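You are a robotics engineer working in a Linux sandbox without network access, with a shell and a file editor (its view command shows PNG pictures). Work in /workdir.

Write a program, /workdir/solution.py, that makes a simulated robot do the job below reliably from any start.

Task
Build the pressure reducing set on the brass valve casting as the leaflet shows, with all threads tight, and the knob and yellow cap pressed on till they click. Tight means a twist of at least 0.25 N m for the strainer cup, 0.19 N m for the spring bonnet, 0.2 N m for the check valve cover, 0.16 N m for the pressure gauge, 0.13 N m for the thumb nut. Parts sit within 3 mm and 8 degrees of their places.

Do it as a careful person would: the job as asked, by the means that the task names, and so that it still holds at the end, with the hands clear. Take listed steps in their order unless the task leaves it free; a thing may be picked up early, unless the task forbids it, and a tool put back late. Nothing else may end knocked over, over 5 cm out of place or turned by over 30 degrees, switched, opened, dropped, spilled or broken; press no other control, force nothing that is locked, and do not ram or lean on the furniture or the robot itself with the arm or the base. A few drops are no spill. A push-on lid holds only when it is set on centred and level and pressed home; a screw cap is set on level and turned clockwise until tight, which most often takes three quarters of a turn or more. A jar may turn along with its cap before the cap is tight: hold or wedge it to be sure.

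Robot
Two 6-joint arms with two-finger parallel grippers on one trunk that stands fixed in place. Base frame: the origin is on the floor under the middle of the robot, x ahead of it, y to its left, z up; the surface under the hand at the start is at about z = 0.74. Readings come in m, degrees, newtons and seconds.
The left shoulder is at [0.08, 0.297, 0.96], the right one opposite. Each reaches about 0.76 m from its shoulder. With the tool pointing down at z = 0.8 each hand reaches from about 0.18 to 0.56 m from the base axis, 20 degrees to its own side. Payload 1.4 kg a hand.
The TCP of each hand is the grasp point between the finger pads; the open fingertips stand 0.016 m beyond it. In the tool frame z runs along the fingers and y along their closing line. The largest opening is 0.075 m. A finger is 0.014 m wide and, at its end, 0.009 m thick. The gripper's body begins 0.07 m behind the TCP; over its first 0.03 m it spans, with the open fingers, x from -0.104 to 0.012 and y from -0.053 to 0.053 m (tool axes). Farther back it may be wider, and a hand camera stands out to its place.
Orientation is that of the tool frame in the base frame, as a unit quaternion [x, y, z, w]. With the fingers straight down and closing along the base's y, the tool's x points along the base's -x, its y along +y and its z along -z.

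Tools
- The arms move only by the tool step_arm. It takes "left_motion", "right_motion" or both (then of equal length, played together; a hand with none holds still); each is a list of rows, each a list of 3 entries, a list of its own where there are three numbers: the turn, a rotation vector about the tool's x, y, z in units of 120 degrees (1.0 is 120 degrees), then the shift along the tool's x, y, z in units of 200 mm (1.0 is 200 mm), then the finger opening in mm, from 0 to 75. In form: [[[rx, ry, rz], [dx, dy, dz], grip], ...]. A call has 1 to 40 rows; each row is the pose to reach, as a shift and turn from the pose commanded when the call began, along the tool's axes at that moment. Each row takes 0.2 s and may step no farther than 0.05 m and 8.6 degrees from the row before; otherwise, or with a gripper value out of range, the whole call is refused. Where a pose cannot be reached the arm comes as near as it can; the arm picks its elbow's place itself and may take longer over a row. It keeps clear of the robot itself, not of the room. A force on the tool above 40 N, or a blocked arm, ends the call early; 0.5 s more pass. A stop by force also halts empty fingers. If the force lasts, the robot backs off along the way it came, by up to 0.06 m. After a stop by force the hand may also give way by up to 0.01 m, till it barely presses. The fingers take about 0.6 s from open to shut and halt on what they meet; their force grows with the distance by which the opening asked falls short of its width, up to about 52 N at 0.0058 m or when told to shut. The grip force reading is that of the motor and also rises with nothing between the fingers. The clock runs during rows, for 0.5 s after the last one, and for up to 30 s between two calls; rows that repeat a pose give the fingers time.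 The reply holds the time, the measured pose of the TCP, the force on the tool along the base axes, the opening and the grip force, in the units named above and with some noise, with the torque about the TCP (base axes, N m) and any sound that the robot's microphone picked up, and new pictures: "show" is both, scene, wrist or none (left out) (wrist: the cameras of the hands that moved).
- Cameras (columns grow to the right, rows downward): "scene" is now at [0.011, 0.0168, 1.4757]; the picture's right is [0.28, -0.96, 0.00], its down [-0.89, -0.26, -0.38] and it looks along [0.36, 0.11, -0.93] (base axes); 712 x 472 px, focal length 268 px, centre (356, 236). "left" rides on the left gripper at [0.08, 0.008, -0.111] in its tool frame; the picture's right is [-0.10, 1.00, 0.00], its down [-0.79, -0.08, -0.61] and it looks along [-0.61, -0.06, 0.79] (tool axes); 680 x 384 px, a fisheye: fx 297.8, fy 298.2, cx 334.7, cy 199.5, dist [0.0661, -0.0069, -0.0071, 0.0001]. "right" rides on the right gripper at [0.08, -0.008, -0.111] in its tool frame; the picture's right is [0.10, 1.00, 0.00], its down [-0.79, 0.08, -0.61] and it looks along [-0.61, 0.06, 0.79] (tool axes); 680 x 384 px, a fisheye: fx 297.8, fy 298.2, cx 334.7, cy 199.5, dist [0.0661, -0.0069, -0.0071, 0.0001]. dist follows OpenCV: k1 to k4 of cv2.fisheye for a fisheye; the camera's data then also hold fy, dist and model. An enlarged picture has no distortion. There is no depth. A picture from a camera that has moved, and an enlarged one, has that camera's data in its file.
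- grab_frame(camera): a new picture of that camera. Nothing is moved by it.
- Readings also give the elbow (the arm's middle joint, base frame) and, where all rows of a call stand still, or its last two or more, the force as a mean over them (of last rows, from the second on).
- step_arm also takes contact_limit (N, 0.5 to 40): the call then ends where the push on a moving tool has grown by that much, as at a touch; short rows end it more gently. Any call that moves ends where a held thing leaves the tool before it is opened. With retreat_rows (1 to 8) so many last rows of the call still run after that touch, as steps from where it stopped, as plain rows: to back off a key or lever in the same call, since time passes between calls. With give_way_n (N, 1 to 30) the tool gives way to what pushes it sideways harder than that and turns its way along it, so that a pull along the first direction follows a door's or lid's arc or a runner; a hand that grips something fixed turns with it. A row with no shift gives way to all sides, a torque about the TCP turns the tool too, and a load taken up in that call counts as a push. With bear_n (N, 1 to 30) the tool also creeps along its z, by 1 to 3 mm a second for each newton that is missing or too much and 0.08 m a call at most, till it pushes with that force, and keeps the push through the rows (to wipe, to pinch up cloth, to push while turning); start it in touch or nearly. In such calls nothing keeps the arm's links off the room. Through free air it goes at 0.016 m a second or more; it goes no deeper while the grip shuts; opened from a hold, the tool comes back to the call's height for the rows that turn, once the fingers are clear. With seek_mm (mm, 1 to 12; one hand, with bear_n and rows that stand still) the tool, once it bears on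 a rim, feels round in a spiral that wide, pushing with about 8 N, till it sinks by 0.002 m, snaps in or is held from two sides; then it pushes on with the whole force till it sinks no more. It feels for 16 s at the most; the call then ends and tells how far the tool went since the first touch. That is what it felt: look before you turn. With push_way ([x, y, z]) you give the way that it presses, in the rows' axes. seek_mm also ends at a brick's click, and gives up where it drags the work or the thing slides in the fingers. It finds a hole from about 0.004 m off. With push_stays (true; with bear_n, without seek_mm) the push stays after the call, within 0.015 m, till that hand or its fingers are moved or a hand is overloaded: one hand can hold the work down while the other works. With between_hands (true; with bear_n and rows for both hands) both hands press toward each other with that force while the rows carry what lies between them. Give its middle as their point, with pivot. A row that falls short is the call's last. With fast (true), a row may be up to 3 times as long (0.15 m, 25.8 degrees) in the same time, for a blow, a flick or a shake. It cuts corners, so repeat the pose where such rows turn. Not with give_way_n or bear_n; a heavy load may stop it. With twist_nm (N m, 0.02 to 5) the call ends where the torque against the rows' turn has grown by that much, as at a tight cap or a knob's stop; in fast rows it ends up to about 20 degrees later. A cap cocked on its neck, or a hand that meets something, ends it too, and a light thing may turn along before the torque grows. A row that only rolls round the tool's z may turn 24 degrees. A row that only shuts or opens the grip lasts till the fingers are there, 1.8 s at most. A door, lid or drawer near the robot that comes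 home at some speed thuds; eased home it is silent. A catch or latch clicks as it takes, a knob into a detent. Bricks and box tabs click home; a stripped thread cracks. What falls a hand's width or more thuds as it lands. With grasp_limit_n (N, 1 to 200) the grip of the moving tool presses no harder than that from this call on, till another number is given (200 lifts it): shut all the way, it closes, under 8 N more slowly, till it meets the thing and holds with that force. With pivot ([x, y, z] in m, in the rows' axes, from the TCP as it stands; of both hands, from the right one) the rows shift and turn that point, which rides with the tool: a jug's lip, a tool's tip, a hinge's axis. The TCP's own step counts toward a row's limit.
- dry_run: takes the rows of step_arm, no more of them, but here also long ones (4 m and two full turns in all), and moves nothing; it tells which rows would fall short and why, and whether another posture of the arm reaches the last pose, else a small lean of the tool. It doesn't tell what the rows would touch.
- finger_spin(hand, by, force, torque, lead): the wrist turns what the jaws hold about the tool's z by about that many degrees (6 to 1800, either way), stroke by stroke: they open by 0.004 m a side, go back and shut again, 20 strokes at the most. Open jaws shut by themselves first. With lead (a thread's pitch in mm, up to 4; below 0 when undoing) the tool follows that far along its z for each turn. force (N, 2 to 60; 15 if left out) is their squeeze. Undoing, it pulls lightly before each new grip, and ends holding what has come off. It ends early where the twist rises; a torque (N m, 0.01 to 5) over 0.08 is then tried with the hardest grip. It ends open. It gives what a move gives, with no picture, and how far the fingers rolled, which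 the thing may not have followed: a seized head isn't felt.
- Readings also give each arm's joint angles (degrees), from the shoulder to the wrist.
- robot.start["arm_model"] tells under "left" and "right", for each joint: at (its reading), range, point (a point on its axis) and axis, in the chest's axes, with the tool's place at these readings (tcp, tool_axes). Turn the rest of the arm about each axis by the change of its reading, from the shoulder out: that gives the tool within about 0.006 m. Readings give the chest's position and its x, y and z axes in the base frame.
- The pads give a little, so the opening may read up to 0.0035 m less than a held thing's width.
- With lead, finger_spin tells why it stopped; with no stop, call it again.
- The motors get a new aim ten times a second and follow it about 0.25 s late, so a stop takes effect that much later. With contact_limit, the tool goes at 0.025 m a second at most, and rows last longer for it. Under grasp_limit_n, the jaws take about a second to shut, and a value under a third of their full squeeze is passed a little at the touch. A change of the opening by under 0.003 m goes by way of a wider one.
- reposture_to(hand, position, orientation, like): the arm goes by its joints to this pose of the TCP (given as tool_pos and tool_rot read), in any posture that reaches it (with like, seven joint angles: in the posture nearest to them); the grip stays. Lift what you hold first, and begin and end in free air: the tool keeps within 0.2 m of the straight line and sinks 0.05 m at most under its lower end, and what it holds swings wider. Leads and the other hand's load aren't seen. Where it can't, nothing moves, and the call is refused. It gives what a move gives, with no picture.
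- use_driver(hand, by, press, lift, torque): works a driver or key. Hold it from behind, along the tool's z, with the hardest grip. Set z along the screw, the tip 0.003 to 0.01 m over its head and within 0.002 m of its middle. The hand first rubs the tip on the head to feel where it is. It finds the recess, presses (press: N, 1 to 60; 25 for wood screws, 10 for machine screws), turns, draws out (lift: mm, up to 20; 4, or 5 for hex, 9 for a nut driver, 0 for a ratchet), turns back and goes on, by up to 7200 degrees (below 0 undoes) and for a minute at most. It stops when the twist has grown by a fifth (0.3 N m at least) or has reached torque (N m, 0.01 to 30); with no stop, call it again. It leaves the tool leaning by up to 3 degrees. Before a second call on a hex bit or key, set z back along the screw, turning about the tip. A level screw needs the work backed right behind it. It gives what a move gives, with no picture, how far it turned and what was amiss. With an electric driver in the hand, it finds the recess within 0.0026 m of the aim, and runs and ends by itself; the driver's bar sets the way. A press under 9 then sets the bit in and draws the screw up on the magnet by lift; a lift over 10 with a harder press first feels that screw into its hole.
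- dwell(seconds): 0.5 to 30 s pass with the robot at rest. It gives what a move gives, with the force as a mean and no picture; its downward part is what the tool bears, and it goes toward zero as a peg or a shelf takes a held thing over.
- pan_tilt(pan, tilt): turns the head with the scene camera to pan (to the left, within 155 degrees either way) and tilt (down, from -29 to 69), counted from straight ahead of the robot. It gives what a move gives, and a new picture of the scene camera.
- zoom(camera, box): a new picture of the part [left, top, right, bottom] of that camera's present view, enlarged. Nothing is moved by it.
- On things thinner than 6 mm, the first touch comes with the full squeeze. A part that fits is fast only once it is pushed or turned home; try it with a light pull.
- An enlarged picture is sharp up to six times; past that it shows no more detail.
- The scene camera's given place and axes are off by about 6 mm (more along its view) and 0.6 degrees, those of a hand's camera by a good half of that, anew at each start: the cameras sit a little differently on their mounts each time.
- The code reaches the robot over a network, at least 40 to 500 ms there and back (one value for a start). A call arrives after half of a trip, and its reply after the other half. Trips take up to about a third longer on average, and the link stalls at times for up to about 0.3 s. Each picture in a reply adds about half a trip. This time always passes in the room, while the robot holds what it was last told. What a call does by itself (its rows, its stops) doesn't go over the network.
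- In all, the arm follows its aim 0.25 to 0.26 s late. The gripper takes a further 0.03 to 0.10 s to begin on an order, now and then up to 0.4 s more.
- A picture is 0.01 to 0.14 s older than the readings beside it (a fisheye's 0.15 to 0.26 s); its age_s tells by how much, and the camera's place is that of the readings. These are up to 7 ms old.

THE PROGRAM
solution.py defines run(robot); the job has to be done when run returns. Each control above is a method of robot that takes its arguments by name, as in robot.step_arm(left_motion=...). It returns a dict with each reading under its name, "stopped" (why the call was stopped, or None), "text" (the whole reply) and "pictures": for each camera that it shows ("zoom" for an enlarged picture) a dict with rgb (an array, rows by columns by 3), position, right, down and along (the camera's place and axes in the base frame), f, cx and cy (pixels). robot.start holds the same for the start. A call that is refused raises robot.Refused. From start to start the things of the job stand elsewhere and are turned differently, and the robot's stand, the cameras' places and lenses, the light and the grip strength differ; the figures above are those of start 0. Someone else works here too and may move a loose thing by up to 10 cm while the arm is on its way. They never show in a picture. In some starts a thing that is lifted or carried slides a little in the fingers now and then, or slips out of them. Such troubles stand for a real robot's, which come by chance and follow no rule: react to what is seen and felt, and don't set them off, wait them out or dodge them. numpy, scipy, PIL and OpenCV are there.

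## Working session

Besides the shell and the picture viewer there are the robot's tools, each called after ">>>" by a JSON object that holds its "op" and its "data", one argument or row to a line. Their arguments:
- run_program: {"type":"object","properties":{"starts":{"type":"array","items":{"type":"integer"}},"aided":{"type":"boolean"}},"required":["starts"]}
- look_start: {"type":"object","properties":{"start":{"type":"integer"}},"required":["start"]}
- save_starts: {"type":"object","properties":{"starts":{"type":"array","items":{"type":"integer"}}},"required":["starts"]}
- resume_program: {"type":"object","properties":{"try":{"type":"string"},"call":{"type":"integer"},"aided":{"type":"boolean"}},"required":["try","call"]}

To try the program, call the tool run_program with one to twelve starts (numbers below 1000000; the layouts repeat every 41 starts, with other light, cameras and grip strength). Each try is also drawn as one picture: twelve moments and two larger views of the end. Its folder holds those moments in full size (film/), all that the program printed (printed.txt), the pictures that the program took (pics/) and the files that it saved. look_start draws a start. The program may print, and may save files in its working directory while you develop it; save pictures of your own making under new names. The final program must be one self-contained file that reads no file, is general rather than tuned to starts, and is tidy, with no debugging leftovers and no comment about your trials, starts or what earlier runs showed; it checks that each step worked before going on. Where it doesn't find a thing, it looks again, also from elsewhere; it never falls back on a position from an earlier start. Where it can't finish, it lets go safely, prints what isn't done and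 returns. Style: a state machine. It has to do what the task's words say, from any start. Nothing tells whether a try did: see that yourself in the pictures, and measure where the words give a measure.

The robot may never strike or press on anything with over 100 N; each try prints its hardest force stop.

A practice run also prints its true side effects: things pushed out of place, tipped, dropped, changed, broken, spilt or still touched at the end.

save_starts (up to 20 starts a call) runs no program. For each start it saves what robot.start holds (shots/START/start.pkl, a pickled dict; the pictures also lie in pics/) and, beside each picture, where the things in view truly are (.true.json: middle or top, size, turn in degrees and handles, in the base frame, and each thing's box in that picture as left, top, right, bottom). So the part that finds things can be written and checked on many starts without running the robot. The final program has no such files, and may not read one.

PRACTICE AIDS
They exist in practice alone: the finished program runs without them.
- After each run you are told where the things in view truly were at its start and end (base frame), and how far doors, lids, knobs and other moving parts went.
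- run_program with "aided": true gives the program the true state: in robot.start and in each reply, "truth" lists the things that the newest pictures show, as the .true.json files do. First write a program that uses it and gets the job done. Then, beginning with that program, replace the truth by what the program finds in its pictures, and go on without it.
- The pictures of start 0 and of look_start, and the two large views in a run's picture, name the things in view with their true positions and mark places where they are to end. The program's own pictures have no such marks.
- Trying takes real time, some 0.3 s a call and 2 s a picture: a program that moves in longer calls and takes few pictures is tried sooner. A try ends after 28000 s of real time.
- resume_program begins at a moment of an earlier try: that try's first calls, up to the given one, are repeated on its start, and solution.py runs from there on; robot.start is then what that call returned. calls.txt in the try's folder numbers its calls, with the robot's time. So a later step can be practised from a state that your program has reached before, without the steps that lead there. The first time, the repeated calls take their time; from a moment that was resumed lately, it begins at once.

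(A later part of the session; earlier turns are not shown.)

```bash
cd /workdir && cat src/l_fit.py src/m_job.py
```

```text
# ---------------------------------------------------------------- fitting parts to the casting

class Fitting:
    """Sets a part in its place with the right hand, and makes it fast."""

    SHIFTS = np.array([0, -0.9, 0.9, 0, 0, 0]) * MM

    def __init__(self, hands, kind):
        self.hands, self.rig, self.scene, self.arm, self.kind = hands, hands.rig, hands.scene, hands.right, kind
        self.site = self.R = self.offset = self.yaw = self.on = self.back = None
        self.arrived = self.engaged = self.fast = self.sought = False
        self.screwed, self.tries, self.retakes = 0.0, 0, 0

    def plan(self, held, width):
        self.site = Site(self.scene, self.kind)
        self.hands.make_way("right", self.site.at(0))
        cost, self.yaw, self.on, self.back = self.site.plan(held, width)
        if not np.isfinite(cost):
            raise Trouble(f"there is no room to fit the {self.kind.name}")
        self.align(held)

    def align(self, held):
        """Turns the tool so that the part stands upright; each try is aimed a little otherwise."""
        self.R = self.site.turn_for(held, self.yaw)
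        self.offset = held.p + [self.kind.aside + self.SHIFTS[self.tries % len(self.SHIFTS)], 0, 0]

    def within_reach(self):
        """Cuts the tool's turns down to what the arm reaches; tells whether enough is left."""
        def reaches(turn):
            return all(self.arm.reaches(*self.pose(z, turn), 0.5 * DEG) for z in (self.kind.seat, self.kind.start))

        self.on, self.back = ([0.0, *itertools.takewhile(reaches, np.linspace(0, end, int(abs(end) / 0.04) + 1))][-1]
                              for end in (self.on, self.back))
        return self.back - self.on > 24 * DEG if self.kind.fix == "screw" else self.arm.reaches(
            *self.pose(self.kind.start), 0.3 * DEG)

    def pose(self, z, turn=0.0):
        """The tool's pose with the part's foot at this height."""
        R = rot_z(turn) @ self.R
        return self.site.at(z) - R @ self.offset, R

    def foot(self):
        p, R = self.arm.pose
        return (p + R @ self.offset - self.site.at(0))[2]

    def look(self):
        """Finds the hand, the part in it and the port anew."""
        hands = self.hands
        wide = self.rig.hand_view("right")[0]
        if hands.look_at_held() < 0.15:
            raise Trouble(f"the {self.kind.name} does not lie right in the fingers")
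        self.scene.look_at_casting(self.arm, wide, self.site.at(self.kind.mouth), [hands.carried()])
        self.align(hands.held)

    def run(self):
        """Fits the part that is in the hand."""
        self.plan(self.hands.held, self.hands.width)
        for _ in self.SHIFTS:
            self.hands.travel(self.arm, *self.pose(self.site.top + 16 * MM))
            self.arrived, aimed = True, self.pose(0)[0]
            self.look()
            if norm(self.pose(0)[0] - aimed) > 10 * MM or not self.within_reach():
                self.plan(self.hands.held, self.hands.width)
            elif self.enter() and self.fasten():
                return self.let_go()
            else:
                self.withdraw()
        raise Trouble(f"the {self.kind.name} did not go in")

    def withdraw(self):
        self.screwed, self.engaged, self.fast = 0.0, False, False
        self.tries += 1
        self.arm.relax()
        self.hands.rise(self.arm, max(self.site.top + 16 * MM - self.foot(), 0))

    def retake(self, part):
        """Takes hold of a part that sits unfinished at its port, and works it home or fits it anew."""
        hands, kind, width = self.hands, self.kind, fitting_width(self.kind)
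        p, R = self.pose((part.p - self.site.at(0))[2])
        hands.travel(self.arm, p + UP * (hands.clearance(part, p) + 15 * MM), R, grip=width + 10)
        self.rig.hand_view("right")
        hands.close_on(kind, part, Stance(self.arm, p, R, width, width + 10))
        self.scene.fitted.remove(kind.name)
        self.retakes += 1
        begun = (self.engaged or self.entered()) if kind.fix else self.retakes % 2 and self.sink(kind.start)
        if begun and self.fasten():
            return self.let_go()
        self.withdraw()
        return self.run()

    # ---- setting in

    def line_up(self, z, lead):
        """Comes down to just above a height, with the part over the port's middle."""
        for within in np.array([0.7, 0.7, 0.8, 1.0, 1.2]) * MM:
            for height in np.arange(lead, 1.9 * MM, -2.5 * MM):
                self.arm.creep(self.arm.solve_near(*self.pose(z + height)))
            if norm((self.arm.pose[0] - self.pose(z)[0])[:2]) < within:
                break

    def sink(self, z):
        """Lowers the part in stages too short to press hard; tells whether it got there."""
        while self.foot() > z + 2 * MM:
            was = self.foot()
            goal = max(z - 1 * MM, was - 9 * MM)
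            self.arm.move(*self.pose(goal), step=0.003)
            if was - self.foot() < 0.45 * (was - goal):
                return False
        return True

    def entered(self, share=0.4):
        self.hands.check_hold(self.arm)
        return self.foot() < self.kind.start + min(share * (self.kind.mouth - self.kind.start), 3 * MM)

    def enter(self):
        """Sets the part in, feeling for the way where it stalls; a flat ring, which that would cock, only at last."""
        kind, top = self.kind, self.site.top
        flat = kind.height < 0.4 * kind.diameter
        self.arm.clicked = False
        self.line_up(top, 9.5 * MM)
        if top > kind.mouth + 10 * MM and self.sink(kind.mouth + 10 * MM):
            self.line_up(kind.mouth, 7 * MM)
        self.sink(kind.start)
        if not self.entered(0.15 if kind.fix == "screw" else 0.4) and (self.tries > 2 or not flat):
            self.arm.stay(3, bear_n=8, seek_mm=8, push_way=(-UP @ self.R).tolist())
        return self.entered() or self.arm.clicked or (kind.fix == "screw" and self.foot() < kind.mouth - 2.5 * MM)

    def let_go(self):
        kind, arm = self.kind, self.arm
        arm.relax()
        if not kind.fix and self.foot() < kind.start - 2 * MM:
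            p, R = arm.pose
            arm.creep(arm.solve_near(p + UP * (kind.start - self.foot()), R))
        self.scene.fitted.append(kind.name)
        self.hands.release(self.hands.width + 7, TABLE_Z + max(kind.start + kind.height, self.site.top))

    # ---- making fast

    def fasten(self):
        self.engaged = True
        self.fast = {"screw": self.screw, "click": self.press, None: lambda: True}[self.kind.fix]()
        return self.fast

    def press(self):
        for force in (9, 15, 22, 28):
            if not self.arm.clicked:
                self.arm.stay(6, bear_n=force)
        return self.arm.clicked

    def turned(self):
        turn = azimuth((self.arm.pose[1] @ self.R.T)[:, 0])
        middle = (self.on + self.back) / 2
        return middle + wrap(turn - middle)

    def stroke(self, last, z, step=7.5 * DEG, **options):
        """Turns the tool about the port; gives the clockwise turn made and whether it was stopped."""
        first = self.turned()
        turns = np.linspace(first, last, int(abs(last - first) / step) + 2)[1:]
        reply = self.arm.play_path([self.arm.solve(*self.pose(z, turn)) for turn in turns], **options)
        return first - self.turned(), bool(reply["stopped"])

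    def regrip(self, turn, z):
        if self.arm.aim is None:
            self.arm.relax()
        self.arm.stay(grip=self.hands.width + 8)
        self.stroke(turn, z, 16 * DEG, fast=True)
        self.arm.approach(*self.pose(z, turn), (1, 1, 2.5))
        self.arm.stay(grip=0)
        self.hands.check_hold(self.arm)

    def screw(self):
        """Turns the part down its thread and tightens it; undoes it again where it jams.

        One that seems tight too soon is tried again from another side, as the hand may have met something.
        """
        kind, jams, stopped, early = self.kind, 0, False, -np.inf
        full = (kind.start - kind.seat) / kind.pitch * 2 * np.pi
        if not self.screwed and self.turned() - self.on < min(70 * DEG, (self.back - self.on) - 5 * DEG):
            self.stroke(self.back, kind.start, bear_n=4)
        while self.screwed < full + 600 * DEG:
            z = max(kind.start - kind.pitch * self.screwed / (2 * np.pi), kind.seat)
            before, left = self.screwed, full - 70 * DEG - self.screwed
            if self.screwed and self.turned() - self.on < 22 * DEG:
                self.regrip(self.back, z)
            if left > (180 if stopped else 15) * DEG:
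                push = dict(bear_n=4) if self.screwed < 90 * DEG else {}
                made, stopped = self.stroke(max(self.on, self.turned() - left), z, twist_nm=0.24, **push)
                self.screwed += made
            elif not self.tighten():
                stopped = False
            elif self.screwed > full - 15 * DEG or self.screwed < early + 12 * DEG:
                return True
            else:
                early, stopped = self.screwed, True
                self.regrip(self.back if self.back - self.turned() > 20 * DEG else min(self.on + 25 * DEG, self.back), z)
            jams = jams + 1 if self.screwed - before < 10 * DEG else 0
            if jams > 2:
                self.unscrew(self.screwed + 180 * DEG, z)
                return False
        raise Trouble(f"the {kind.name} turns without getting tight")

    def unscrew(self, angle, z):
        while angle > 0:
            if self.back - self.turned() < 22 * DEG:
                self.regrip(self.on, z)
            made = -self.stroke(self.back, z)[0]
            if made < 5 * DEG:
                raise Trouble(f"the {self.kind.name} is jammed")
            angle, z = angle - made, min(z + self.kind.pitch * made / (2 * np.pi), self.kind.start)

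    def tighten(self):
        """Twists a short way by small steps, bearing down so that the casting stays put; tells whether it is tight."""
        arm, torque, readings, twist, effort = self.arm, self.kind.torque, [0.0], 0.0, 0
        arm.stay(6, bear_n=90 * torque)
        first = self.turned()
        while twist < torque + 0.25 and effort < 25 and self.turned() > self.on - 4 * DEG:
            free = len(readings) > 2 and readings[-1] < 0.16
            if free and first - self.turned() > 50 * DEG:
                break
            arm.twist((4 if free else 1.5) * DEG, bear_n=90 * torque)
            readings.append(arm.torque[2])
            twist, effort = max(np.mean(readings[-2:]), readings[-1] - 0.1), effort + (0.2 if free else 1)
        arm.relax()
        self.screwed += first - self.turned()
        return twist > torque + (0.22 if effort < 25 else 0.12)

    # ---- checking

    def inspect(self, leeway=0.0):
        """With the empty hand above the port: the part as it is seen to sit there, or None."""
        arm, kind, site, scene = self.arm, self.kind, self.site, self.scene
        arm.stay(grip=OPEN)
        scene.look_at_casting(arm, self.rig.hand_view("right")[0], site.at(kind.mouth), [])
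        view = self.rig.hand_zoom("right", site.part(kind.seat).middle, site.part(0).size + 15 * MM)
        others = [scene.casting, *scene.built(set(KINDS) - {kind.name}), *fingers_at(*arm.pose, arm.width)]
        needed = kind.plain - self.fast * (0.25 if kind.fix else leeway)
        level = [site.part(z) for z in np.arange(kind.seat, kind.mouth + 2 * MM, 3 * MM)]
        cocked = [part.turned(part.middle + UP * 10 * MM, rot(heading(way * DEG) * 13 * DEG))
                  for part in level[1:] for way in range(0, 360, 45) if kind.height < kind.diameter and not kind.fix]
        for guesses, shift, turn, reach, least in ((level, 0.4, 0.03, 1.5, needed), (cocked, 1, 0.08, 2, kind.plain)):
            fits = [refine(guess, [view], np.array([shift, shift, 2]) * MM, [turn, turn, 0.05], (reach, 1, 0.6), others)
                    for guess in guesses]
            part, share = max(fits, key=lambda fit: fit[1] + 0.03 * (fit is fits[0]), default=(None, 0))
            if share > least:
                return part
        return None

    def inspect_again(self):
        """Comes back to the port, and looks from another side."""
        self.plan(Site(self.scene, self.kind).best_hold(), fitting_width(self.kind))
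        self.within_reach()
        turn = np.clip(max(self.on, self.back, key=abs), -35 * DEG, 35 * DEG)
        height = self.hands.clearance(self.site.part(self.kind.mouth), self.pose(0)[0])
        self.hands.travel(self.arm, *self.pose(height + 15 * MM, turn), grip=OPEN)
        return self.inspect(0.2 if self.sought else 0.1)

    def is_done(self, part):
        return (part is not None and (self.fast or not self.kind.fix)
                and part.p[2] < self.site.at(self.kind.seat + 4 * MM)[2] and angle_between(part.axis, UP) < 6 * DEG)


# ---------------------------------------------------------------- the job

class Job:
    """The state machine: each state does one step and gives the state that follows."""

    SETBACKS, HANDLINGS = 7, 14

    def __init__(self, robot):
        self.robot, self.rig = robot, Rig(robot)
        self.scene = self.hands = self.fitting = None
        self.todo, self.uncalibrated = list(KINDS.values()), list(SIDE)
        self.setbacks, self.handlings, self.slides, self.cleared = 0, 0, 0, []

    def run(self):
        state = self.set_up
        while state:
            try:
                state = state()
            except (Trouble, self.robot.Refused) as trouble:
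                state = self.after(state, trouble)
        print("Not done: " + ", ".join(kind.name for kind in self.todo) if self.todo else "The set is built.")

    def after(self, state, trouble):
        print(f"Setback in {state.__name__}: {trouble}")
        self.setbacks += 1
        if state == self.finish or self.setbacks > self.SETBACKS + 2:
            return None
        return self.finish if self.setbacks > self.SETBACKS else self.set_up if state == self.set_up else self.recover

    def set_up(self):
        views = self.rig.head_views()
        self.scene = Scene(self.rig)
        self.hands = Handling(self.rig, self.scene)
        self.scene.survey(*views)
        while self.uncalibrated:
            self.rig.calibrate(self.uncalibrated[0])
            del self.uncalibrated[0]
        self.hands.search()
        return self.choose

    def choose(self):
        if not self.todo:
            return self.finish
        if not self.scene.fitted and self.slides < 3 and self.scene.casting_shift() is not None:
            return self.place_casting
        if self.todo[0].name in self.scene.fitted:
            return self.revisit
        if self.endangered():
            return self.clear_away
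        return self.fetch if self.todo[0].name in self.scene.loose else self.find

    def place_casting(self):
        scene, shift = self.scene, self.scene.casting_shift()
        scene.reserved = [Solid(CASTING, scene.casting.p + shift * share, scene.casting.R) for share in (0.4, 0.7, 1)]
        for name in scene.in_the_way(shift)[:1]:
            self.count_handling()
            self.hands.transfer(KINDS[name])
            return self.choose
        scene.reserved, self.slides = [], self.slides + 1
        self.hands.slide_casting(shift)
        self.hands.survey()
        return self.choose

    def endangered(self):
        """The parts for later that the casting could pen in, as it turns a little under the work."""
        return [name for name in self.scene.in_the_way(np.zeros(3), 0.025)
                if self.cleared.count(name) < 2 and name != self.todo[0].name]

    def clear_away(self):
        name = self.endangered()[0]
        self.cleared.append(name)
        self.hands.transfer(KINDS[name])
        return self.choose

    def find(self):
        self.hands.survey()
        self.hands.search()
        if self.todo[0] in self.scene.missing():
            raise Trouble(f"the {self.todo[0].name} was not found")
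        return self.choose

    def count_handling(self):
        self.handlings += 1
        if self.handlings > self.HANDLINGS:
            raise Trouble(f"the {self.todo[0].name} was handled often, to no avail")

    def fetch(self):
        kind = self.todo[0]
        self.count_handling()
        grasp = self.hands.final_grasp(kind)
        if grasp:
            return self.fit if self.hands.pick(kind, grasp) else self.choose
        self.hands.transfer(kind)
        return self.choose

    def fit(self):
        self.fitting = Fitting(self.hands, self.todo[0])
        self.fitting.run()
        return self.check

    def check(self):
        if not self.fitting.is_done(self.fitting.inspect()):
            raise Trouble(f"the {self.todo[0].name} is not seen to be in its place")
        return self.advance

    def revisit(self):
        """Looks at a part that may have been left at its port, and deals with what is found.

        One that is not seen there is first sought on the bench, and then felt for at the port.
        """
        self.count_handling()
        fitting, kind = self.fitting, self.todo[0]
        part = fitting.inspect_again()
        if fitting.is_done(part):
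            return self.advance
        fitting.sought = not (part or fitting.sought)
        if fitting.sought:
            self.scene.fitted.remove(kind.name)
            fitting.engaged = False
            return self.find
        fitting.retake(part or fitting.site.part(kind.start))
        return self.check

    def advance(self):
        del self.todo[0]
        self.hands.spurned.clear()
        self.scene.ruled_out.clear()
        self.scene.used.clear()
        self.fitting, self.setbacks, self.handlings = None, 0, 0
        return self.choose

    def make_safe(self):
        """Leaves both hands empty and raised."""
        hands, fitting = self.hands, self.fitting
        if hands.lost():
            hands.held = None
        if hands.held and fitting and fitting.engaged:
            fitting.let_go()
        for arm in self.rig.arms.values():
            if arm.pose[0][2] < 0.92:
                arm.relax()
                if not hands.holds(arm) and arm.grip < arm.width:
                    arm.stay(grip=arm.width + 8)
                hands.rise(arm, 0.93 - arm.pose[0][2])
        if hands.held:
            self.fitting = None
            hands.put_down()

    def recover(self):
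        """Gets clear; a part that left the fingers over its port is looked for there first."""
        self.make_safe()
        if self.fitting and self.fitting.arrived and self.fitting.kind in self.scene.missing():
            self.scene.fitted.append(self.fitting.kind.name)
        return self.find

    def finish(self):
        if self.hands and self.scene.casting:
            self.make_safe()
            for hand in SIDE:
                self.hands.retire(hand)


def run(robot):
    Job(robot).run()
```

```bash
cd /workdir && cat src/c_arm.py; cat tmp/ed.py
```

```text
# ---------------------------------------------------------------- the arms

SIDE = {"left": 1, "right": -1}
SHOULDER_Z, SHOULDER_OUT = 0.96, 0.02
UPPER_ARM, FOREARM, FOREARM_BEND = 0.264, np.hypot(0.245, 0.06), np.arctan2(0.06, 0.245)
WRIST_LINK, HAND_LINK, HAND_OFFSET = 0.0739, 0.1664, 0.044
JOINT_LOW = np.array([-140, -88, 2, -88, -88, -118]) * DEG
JOINT_HIGH = np.array([140, 118, 175, 88, 88, 118]) * DEG
FRICTION_LAG = np.array([0.25, 0.78, 0.60, 0.40, 0.36, 0.38]) * DEG
WEIGHT_LAG = np.array([0, 0.08, -0.2, 0.1, 0, 0]) * DEG
JOINT_PLAY = 0.25 * DEG
OPEN = 75.0


def base_of(hand):
    return np.array([0.06, 0.3 * SIDE[hand], SHOULDER_Z])


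def forward(hand, q):
    """The tool's pose at these joint angles, and the places of elbow, wrist and hand."""
    out, side = heading(q[0]), heading(q[0] + np.pi / 2)

    def link(angle):
        return np.sin(angle) * out + np.cos(angle) * UP

    pitch = q[1] + q[2] + q[3]
    elbow = base_of(hand) + SHOULDER_OUT * out + UPPER_ARM * link(q[1])
    wrist = elbow + FOREARM * link(q[1] + q[2] - FOREARM_BEND)
    centre = wrist + WRIST_LINK * link(pitch)
    z = np.cos(q[4]) * link(pitch) + np.sin(q[4]) * side
    back = link(pitch + np.pi / 2)
    x = np.cos(q[5]) * back + np.sin(q[5]) * cross(z, back)
    return centre + HAND_LINK * z + HAND_OFFSET * x, np.array([x, cross(z, x), z]).T, (elbow, wrist, centre)


def inverse(hand, p, R):
    """Joint angles for tool poses (arrays allowed); NaN where the arm is too short."""
    x, z = R[..., :, 0], R[..., :, 2]
    centre = p - HAND_LINK * z - HAND_OFFSET * x - base_of(hand)
    yaw = np.arctan2(centre[..., 1], centre[..., 0])
    out = np.stack([np.cos(yaw), np.sin(yaw), 0 * yaw], -1)
    pitch = np.arctan2(np.sum(z * out, -1), z[..., 2]) % (2 * np.pi)
    lean = np.arcsin(np.clip(np.sum(z * cross(UP, out), -1), -1, 1))
    back = np.cos(pitch)[..., None] * out - np.sin(pitch)[..., None] * UP
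    roll = np.arctan2(np.sum(x * cross(z, back), -1), np.sum(x * back, -1))
    far = norm(centre[..., :2]) - SHOULDER_OUT - WRIST_LINK * np.sin(pitch)
    high = centre[..., 2] - WRIST_LINK * np.cos(pitch)
    cosine = (far ** 2 + high ** 2 - UPPER_ARM ** 2 - FOREARM ** 2) / (2 * UPPER_ARM * FOREARM)
    bend = np.arccos(np.where(np.abs(cosine) <= 1, cosine, np.nan))
    shoulder = np.arctan2(far, high) - np.arctan2(FOREARM * np.sin(bend), UPPER_ARM + FOREARM * np.cos(bend))
    elbow = bend + FOREARM_BEND
    return np.stack([yaw, shoulder, elbow, pitch - shoulder - elbow, lean, roll], -1)


def joint_room(q):
    """The least angle left to any joint's limit or to the stretched arm; negative beyond."""
    room = np.minimum(np.min(np.minimum(q - JOINT_LOW, JOINT_HIGH - q), -1),
                      (q[..., 2] - FOREARM_BEND - 12 * DEG) / 3)
    return np.where(np.isnan(room), -1.0, room)


class ArmModel:
    """Learns where the hand truly is from what the motors read.

    Its parameters are joint offsets, flex under weight, play, and the mounts of base and hand.
    """

    SIGMA = np.r_[[0.03] * 6, [0.003] * 4, [0.002] * 6, [0.012, 0.012, 0.004], [0.008] * 3,
                  [0.002] * 3, [0.005] * 3]
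    PLAY_GUESS = np.array([-0.06, -0.1, -0.08, -0.17, -0.07, -0.05]) * DEG

    def __init__(self, hand):
        self.hand = hand
        self.x = np.zeros(len(self.SIGMA))
        self.x[10:16] = self.PLAY_GUESS
        self.info = np.diag(self.SIGMA ** -2.0)
        self.nudge = None

    def weight_torques(self, q):
        p, R, (elbow, wrist, centre) = forward(self.hand, q)
        out, shoulder = heading(q[0]), base_of(self.hand)
        masses = [((shoulder + elbow) / 2, 1.2), ((elbow + wrist) / 2, 1.0), (centre, 0.4),
                  (centre + 0.07 * R[:, 2], 0.8)]
        torques = [sum(9.8 * m * (c - joint) @ out for c, m in masses[k:])
                   for k, joint in enumerate((shoulder, elbow, wrist))]
        return np.array(torques + [-0.55 * np.sin(q[4])])

    def predict(self, x, q, play, torques):
        bent = q + x[:6] + x[10:16] * play
        bent[1:5] += x[6:10] * torques
        p, R, _ = forward(self.hand, bent)
        base, tilt = base_of(self.hand), rot(x[19:22])
        return base + x[16:19] + tilt @ (p + R @ x[22:25] - base), tilt @ R @ rot(x[25:28])

    def pose(self, q, play):
        p, R = self.predict(self.x, q, play, self.weight_torques(q))
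        if self.nudge is None:
            return p, R
        where, shift, turn = self.nudge
        near = np.exp(-(norm(q - where) / 0.7) ** 2)
        return p + near * shift, rot(near * turn) @ R

    def joints(self, p, R, play):
        """The motor angles that put the hand truly at this pose."""
        aim_p, aim_R = p, R
        q = inverse(self.hand, p, R)
        for _ in range(4):
            if np.isnan(q).any():
                q = inverse(self.hand, aim_p - 0.03 * unit(at_height(p - base_of(self.hand), 0)), aim_R)
                if np.isnan(q).any():
                    return q
            read_p, read_R, _ = forward(self.hand, q)
            true_p, true_R = self.pose(q, play)
            aim_p, aim_R = read_p + p - true_p, read_R @ true_R.T @ R
            q = inverse(self.hand, aim_p, aim_R)
        return q

    def learn(self, q, play, p, R, covariance):
        """Takes in a measured pose of the hand; covariance is that of its (shift, turn)."""
        torques, old = self.weight_torques(q), self.x

        def miss(x):
            model_p, model_R = self.predict(x, q, play, torques)
            return np.r_[p - model_p, rotvec(R @ model_R.T)]

        scatter = np.diag(np.r_[[0.6 * MM] * 3, [0.1 * DEG] * 3] ** 2)
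        whiten = np.linalg.cholesky(np.linalg.inv(covariance + scatter)).T
        prior = np.linalg.cholesky(self.info).T
        self.x, self.info = gauss_newton(lambda x: np.r_[whiten @ miss(x), prior @ (x - old)],
                                         old, np.full(len(old), 1e-6))
        rest = scatter @ np.linalg.solve(covariance + scatter, miss(self.x))
        self.nudge = (q, rest[:3], rest[3:])


class Arm:
    """One arm, moved in true coordinates.

    The motors' aim is kept as joint angles; it is unknown after a call that the robot steered itself.
    """

    def __init__(self, robot, hand):
        self.robot, self.hand = robot, hand
        self.model = ArmModel(hand)
        self.play = np.zeros(6)
        self.grip, self.clicked = OPEN, False
        self.q = self.aim = None
        self.read(robot.start)
        self.camera = View(robot.start["pictures"][hand])
        p, R, _ = forward(hand, self.q)
        self.mount_p, self.mount_R = R.T @ (self.camera.p - p), R.T @ self.camera.R

    def read(self, reply):
        def value(name):
            return np.array(reply[f"{self.hand}_{name}"], float)

        q = inverse(self.hand, value("tool_pos"), from_quaternion(value("tool_rot")))
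        if np.isnan(q).any():
            q = self.q
        if self.q is not None:
            self.play = np.clip(self.play + (q - self.q) / JOINT_PLAY * 2, -1, 1)
        self.q, self.reply = q, reply
        self.force, self.torque = value("contact_force"), value("torque")
        self.width = float(value("grip_width")) / MM
        self.clicked |= "snap" in str(reply.get("heard"))
        return reply

    @property
    def pose(self):
        return self.model.pose(self.q, self.play)

    def solve(self, p, R):
        q = self.model.joints(p, R, self.play)
        q = self.model.joints(p, R, np.clip(self.play + np.nan_to_num(q - self.q) / JOINT_PLAY * 2, -1, 1))
        if joint_room(q) < 0:
            raise Trouble(f"the {self.hand} arm cannot reach there")
        return q

    def reaches(self, p, R, margin):
        return joint_room(self.model.joints(p, R, np.zeros(6))) > margin

    def solve_near(self, p, R):
        """As solve, but the tool may lean outward to reach farther."""
        side = cross(unit(at_height(p - base_of(self.hand), 0)), UP)
        for lean in np.arange(0, 50, 4) * DEG:
            q = self.model.joints(p, rot(side * lean) @ R, self.play)
            if joint_room(q) >= 0:
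                return q
        raise Trouble(f"the {self.hand} arm cannot reach there")

    def rows(self, aims, grips):
        p0, R0, _ = forward(self.hand, self.q if self.aim is None else self.aim)
        poses = [forward(self.hand, q)[:2] for q in aims]
        return {self.hand + "_motion": [
            [(rotvec(R0.T @ R) / (120 * DEG)).tolist(), (R0.T @ (p - p0) / 0.2).tolist(),
             float(np.clip(grip, 0, OPEN))] for (p, R), grip in zip(poses, grips)]}

    def blocked(self, postures):
        """Asks the robot which of these postures would meet its own body."""
        aims = [*np.linspace(self.q, postures[0], 7)[1:-1], *postures]
        text = self.robot.dry_run(**self.rows(aims, [self.grip] * len(aims)))["text"]
        short = re.search(r"fall short: row ([\d, ]+)", text)
        return np.isin(np.arange(len(postures)) + 6, [int(row) for row in re.findall(r"\d+", short[1] if short else "")])

    def send(self, aims, **options):
        reply = self.read(self.robot.step_arm(**self.rows(aims, [self.grip] * len(aims)), **options))
        self.aim = None if reply["stopped"] or "bear_n" in options or "out of reach" in reply["text"] else aims[-1]
        return reply

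    def stay(self, rows=1, grip=None, **options):
        """Rows that stand still: to work the fingers, or to let the robot press."""
        self.grip = self.grip if grip is None else grip
        aim = self.aim
        reply = self.send([self.q if aim is None else aim] * rows, **options)
        if aim is None:
            self.aim = None
        return reply

    def twist(self, angle, **options):
        """Adds to the aim a turn about the tool's z, and holds it for a reading."""
        rows = [[[0, 0, angle / (120 * DEG)], [0, 0, 0], self.grip]] * 3
        self.aim = None
        return self.read(self.robot.step_arm(**{self.hand + "_motion": rows}, **options))

    def relax(self):
        """Takes the load off the joints."""
        self.aim_at(self.q)
        self.aim = self.q if self.aim is None else self.aim

    def aim_at(self, aim):
        """Gives the motors an aim near by, whatever their aim was before."""
        p, R, _ = forward(self.hand, aim)
        try:
            reply = self.read(self.robot.reposture_to(
                hand=self.hand, position=p.tolist(), orientation=to_quaternion(R).tolist(),
                like=self.reply[f"{self.hand}_joint angles"]))
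        except self.robot.Refused:
            return self.send(self.split([aim], 0.046, 8.2 * DEG)[:40])
        self.aim = None if reply["stopped"] else aim
        return reply

    def rest(self):
        """Lets the joints creep to a halt."""
        self.read(self.robot.dwell(seconds=0.5))

    def lead(self, path):
        """Aims that lead a joint path by the friction, so that the joints follow it."""
        aims, last = [], self.q
        lag = np.zeros(6) if self.aim is None else np.clip(self.aim - self.q, -2 * FRICTION_LAG, 2 * FRICTION_LAG)
        softness = (0.25 + 0.9 * np.exp(-norm(path[-1] - self.q) / (1.5 * DEG))) * DEG
        for q in path:
            step = q - last
            lag = lag + (WEIGHT_LAG + np.sign(step) * FRICTION_LAG - lag) * (1 - np.exp(-np.abs(step) / softness))
            aims.append(np.clip(q + lag, JOINT_LOW, JOINT_HIGH))
            last = q
        return aims

    def split(self, aims, shift, turn):
        """Adds rows where a step would be too long."""
        rows, last = [], self.q if self.aim is None else self.aim
        for q in aims:
            for count in itertools.count(1):
                steps = [last + (q - last) * k / count for k in range(count + 1)]
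                poses = [forward(self.hand, s) for s in steps]
                if all(norm(b[0] - a[0]) <= shift and norm(rotvec(b[1] @ a[1].T)) <= turn
                       for a, b in zip(poses, poses[1:])):
                    break
            rows += steps[1:]
            last = q
        return rows

    def play_path(self, path, fast=False, grip=None, **options):
        """Follows a joint path; gives the last reply, which tells of any stop."""
        if self.aim is None:
            self.relax()
        reach = 2.2 if fast else 1.0
        rows = self.split(self.lead(path), 0.046 * reach, 8.2 * DEG * reach)
        self.grip = self.grip if grip is None else grip
        if fast:
            rows.append(rows[-1])
            options["fast"] = True
        for first in range(0, len(rows), 40):
            reply = self.send(rows[first:first + 40], **options)
            if self.aim is None:
                break
        return reply

    def line(self, p, R, step):
        """The joint path of a straight move."""
        p0, R0 = self.pose
        turn = rotvec(R @ R0.T)
        count = int(max(1, np.ceil(norm(p - p0) / step), np.ceil(norm(turn) / (7 * DEG))))
        return [self.solve(p0 + (p - p0) * k / count, rot(turn * k / count) @ R0) for k in range(1, count + 1)]

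    def move(self, p, R, step=0.03, **options):
        return self.play_path(self.line(p, R, step), **options)

    def creep(self, q):
        """A short and exact step."""
        return self.aim_at(self.lead([q])[-1])

    def approach(self, p, R, within):
        """Creeps to a pose in free air; within is how far off it may stay along each axis, in mm."""
        goal = p
        for count in range(4):
            self.creep(self.solve_near(goal, R))
            miss = p - self.pose[0]
            if norm(miss / within) < MM:
                break
            goal = goal + np.clip(miss, -3 * MM, 3 * MM) / 2 * (count > 0)

    def place_camera(self, view):
        """Gives a picture just taken by this hand's camera its true pose."""
        p, R = self.pose
        return view.posed(p + R @ self.mount_p, R @ forward(self.hand, self.q)[1].T @ view.R)

    def learn(self, guess, view, info):
        """Takes in a picture whose pose was guessed as one thing and found to be another."""
        p, R = self.pose
        turn = view.R @ guess.R.T
        lever = turn @ (p - guess.p)
        carry = np.eye(6)
        carry[:3, 3:] = cross(np.eye(3), lever).T
        self.model.learn(self.q, self.play, view.p + lever, turn @ R, carry @ np.linalg.inv(info) @ carry.T)
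def sub(f,a,b,n=1):
    f=f if '/' in f else 'src/'+f
    s=open(f).read(); assert s.count(a)==n,(f,a,s.count(a)); open(f,'w').write(s.replace(a,b))
def between(f,a,b,new):
    f=f if '/' in f else 'src/'+f
    s=open(f).read(); i=s.index(a); j=s.index(b,i) if b else len(s); open(f,'w').write(s[:i]+new+s[j:])
```

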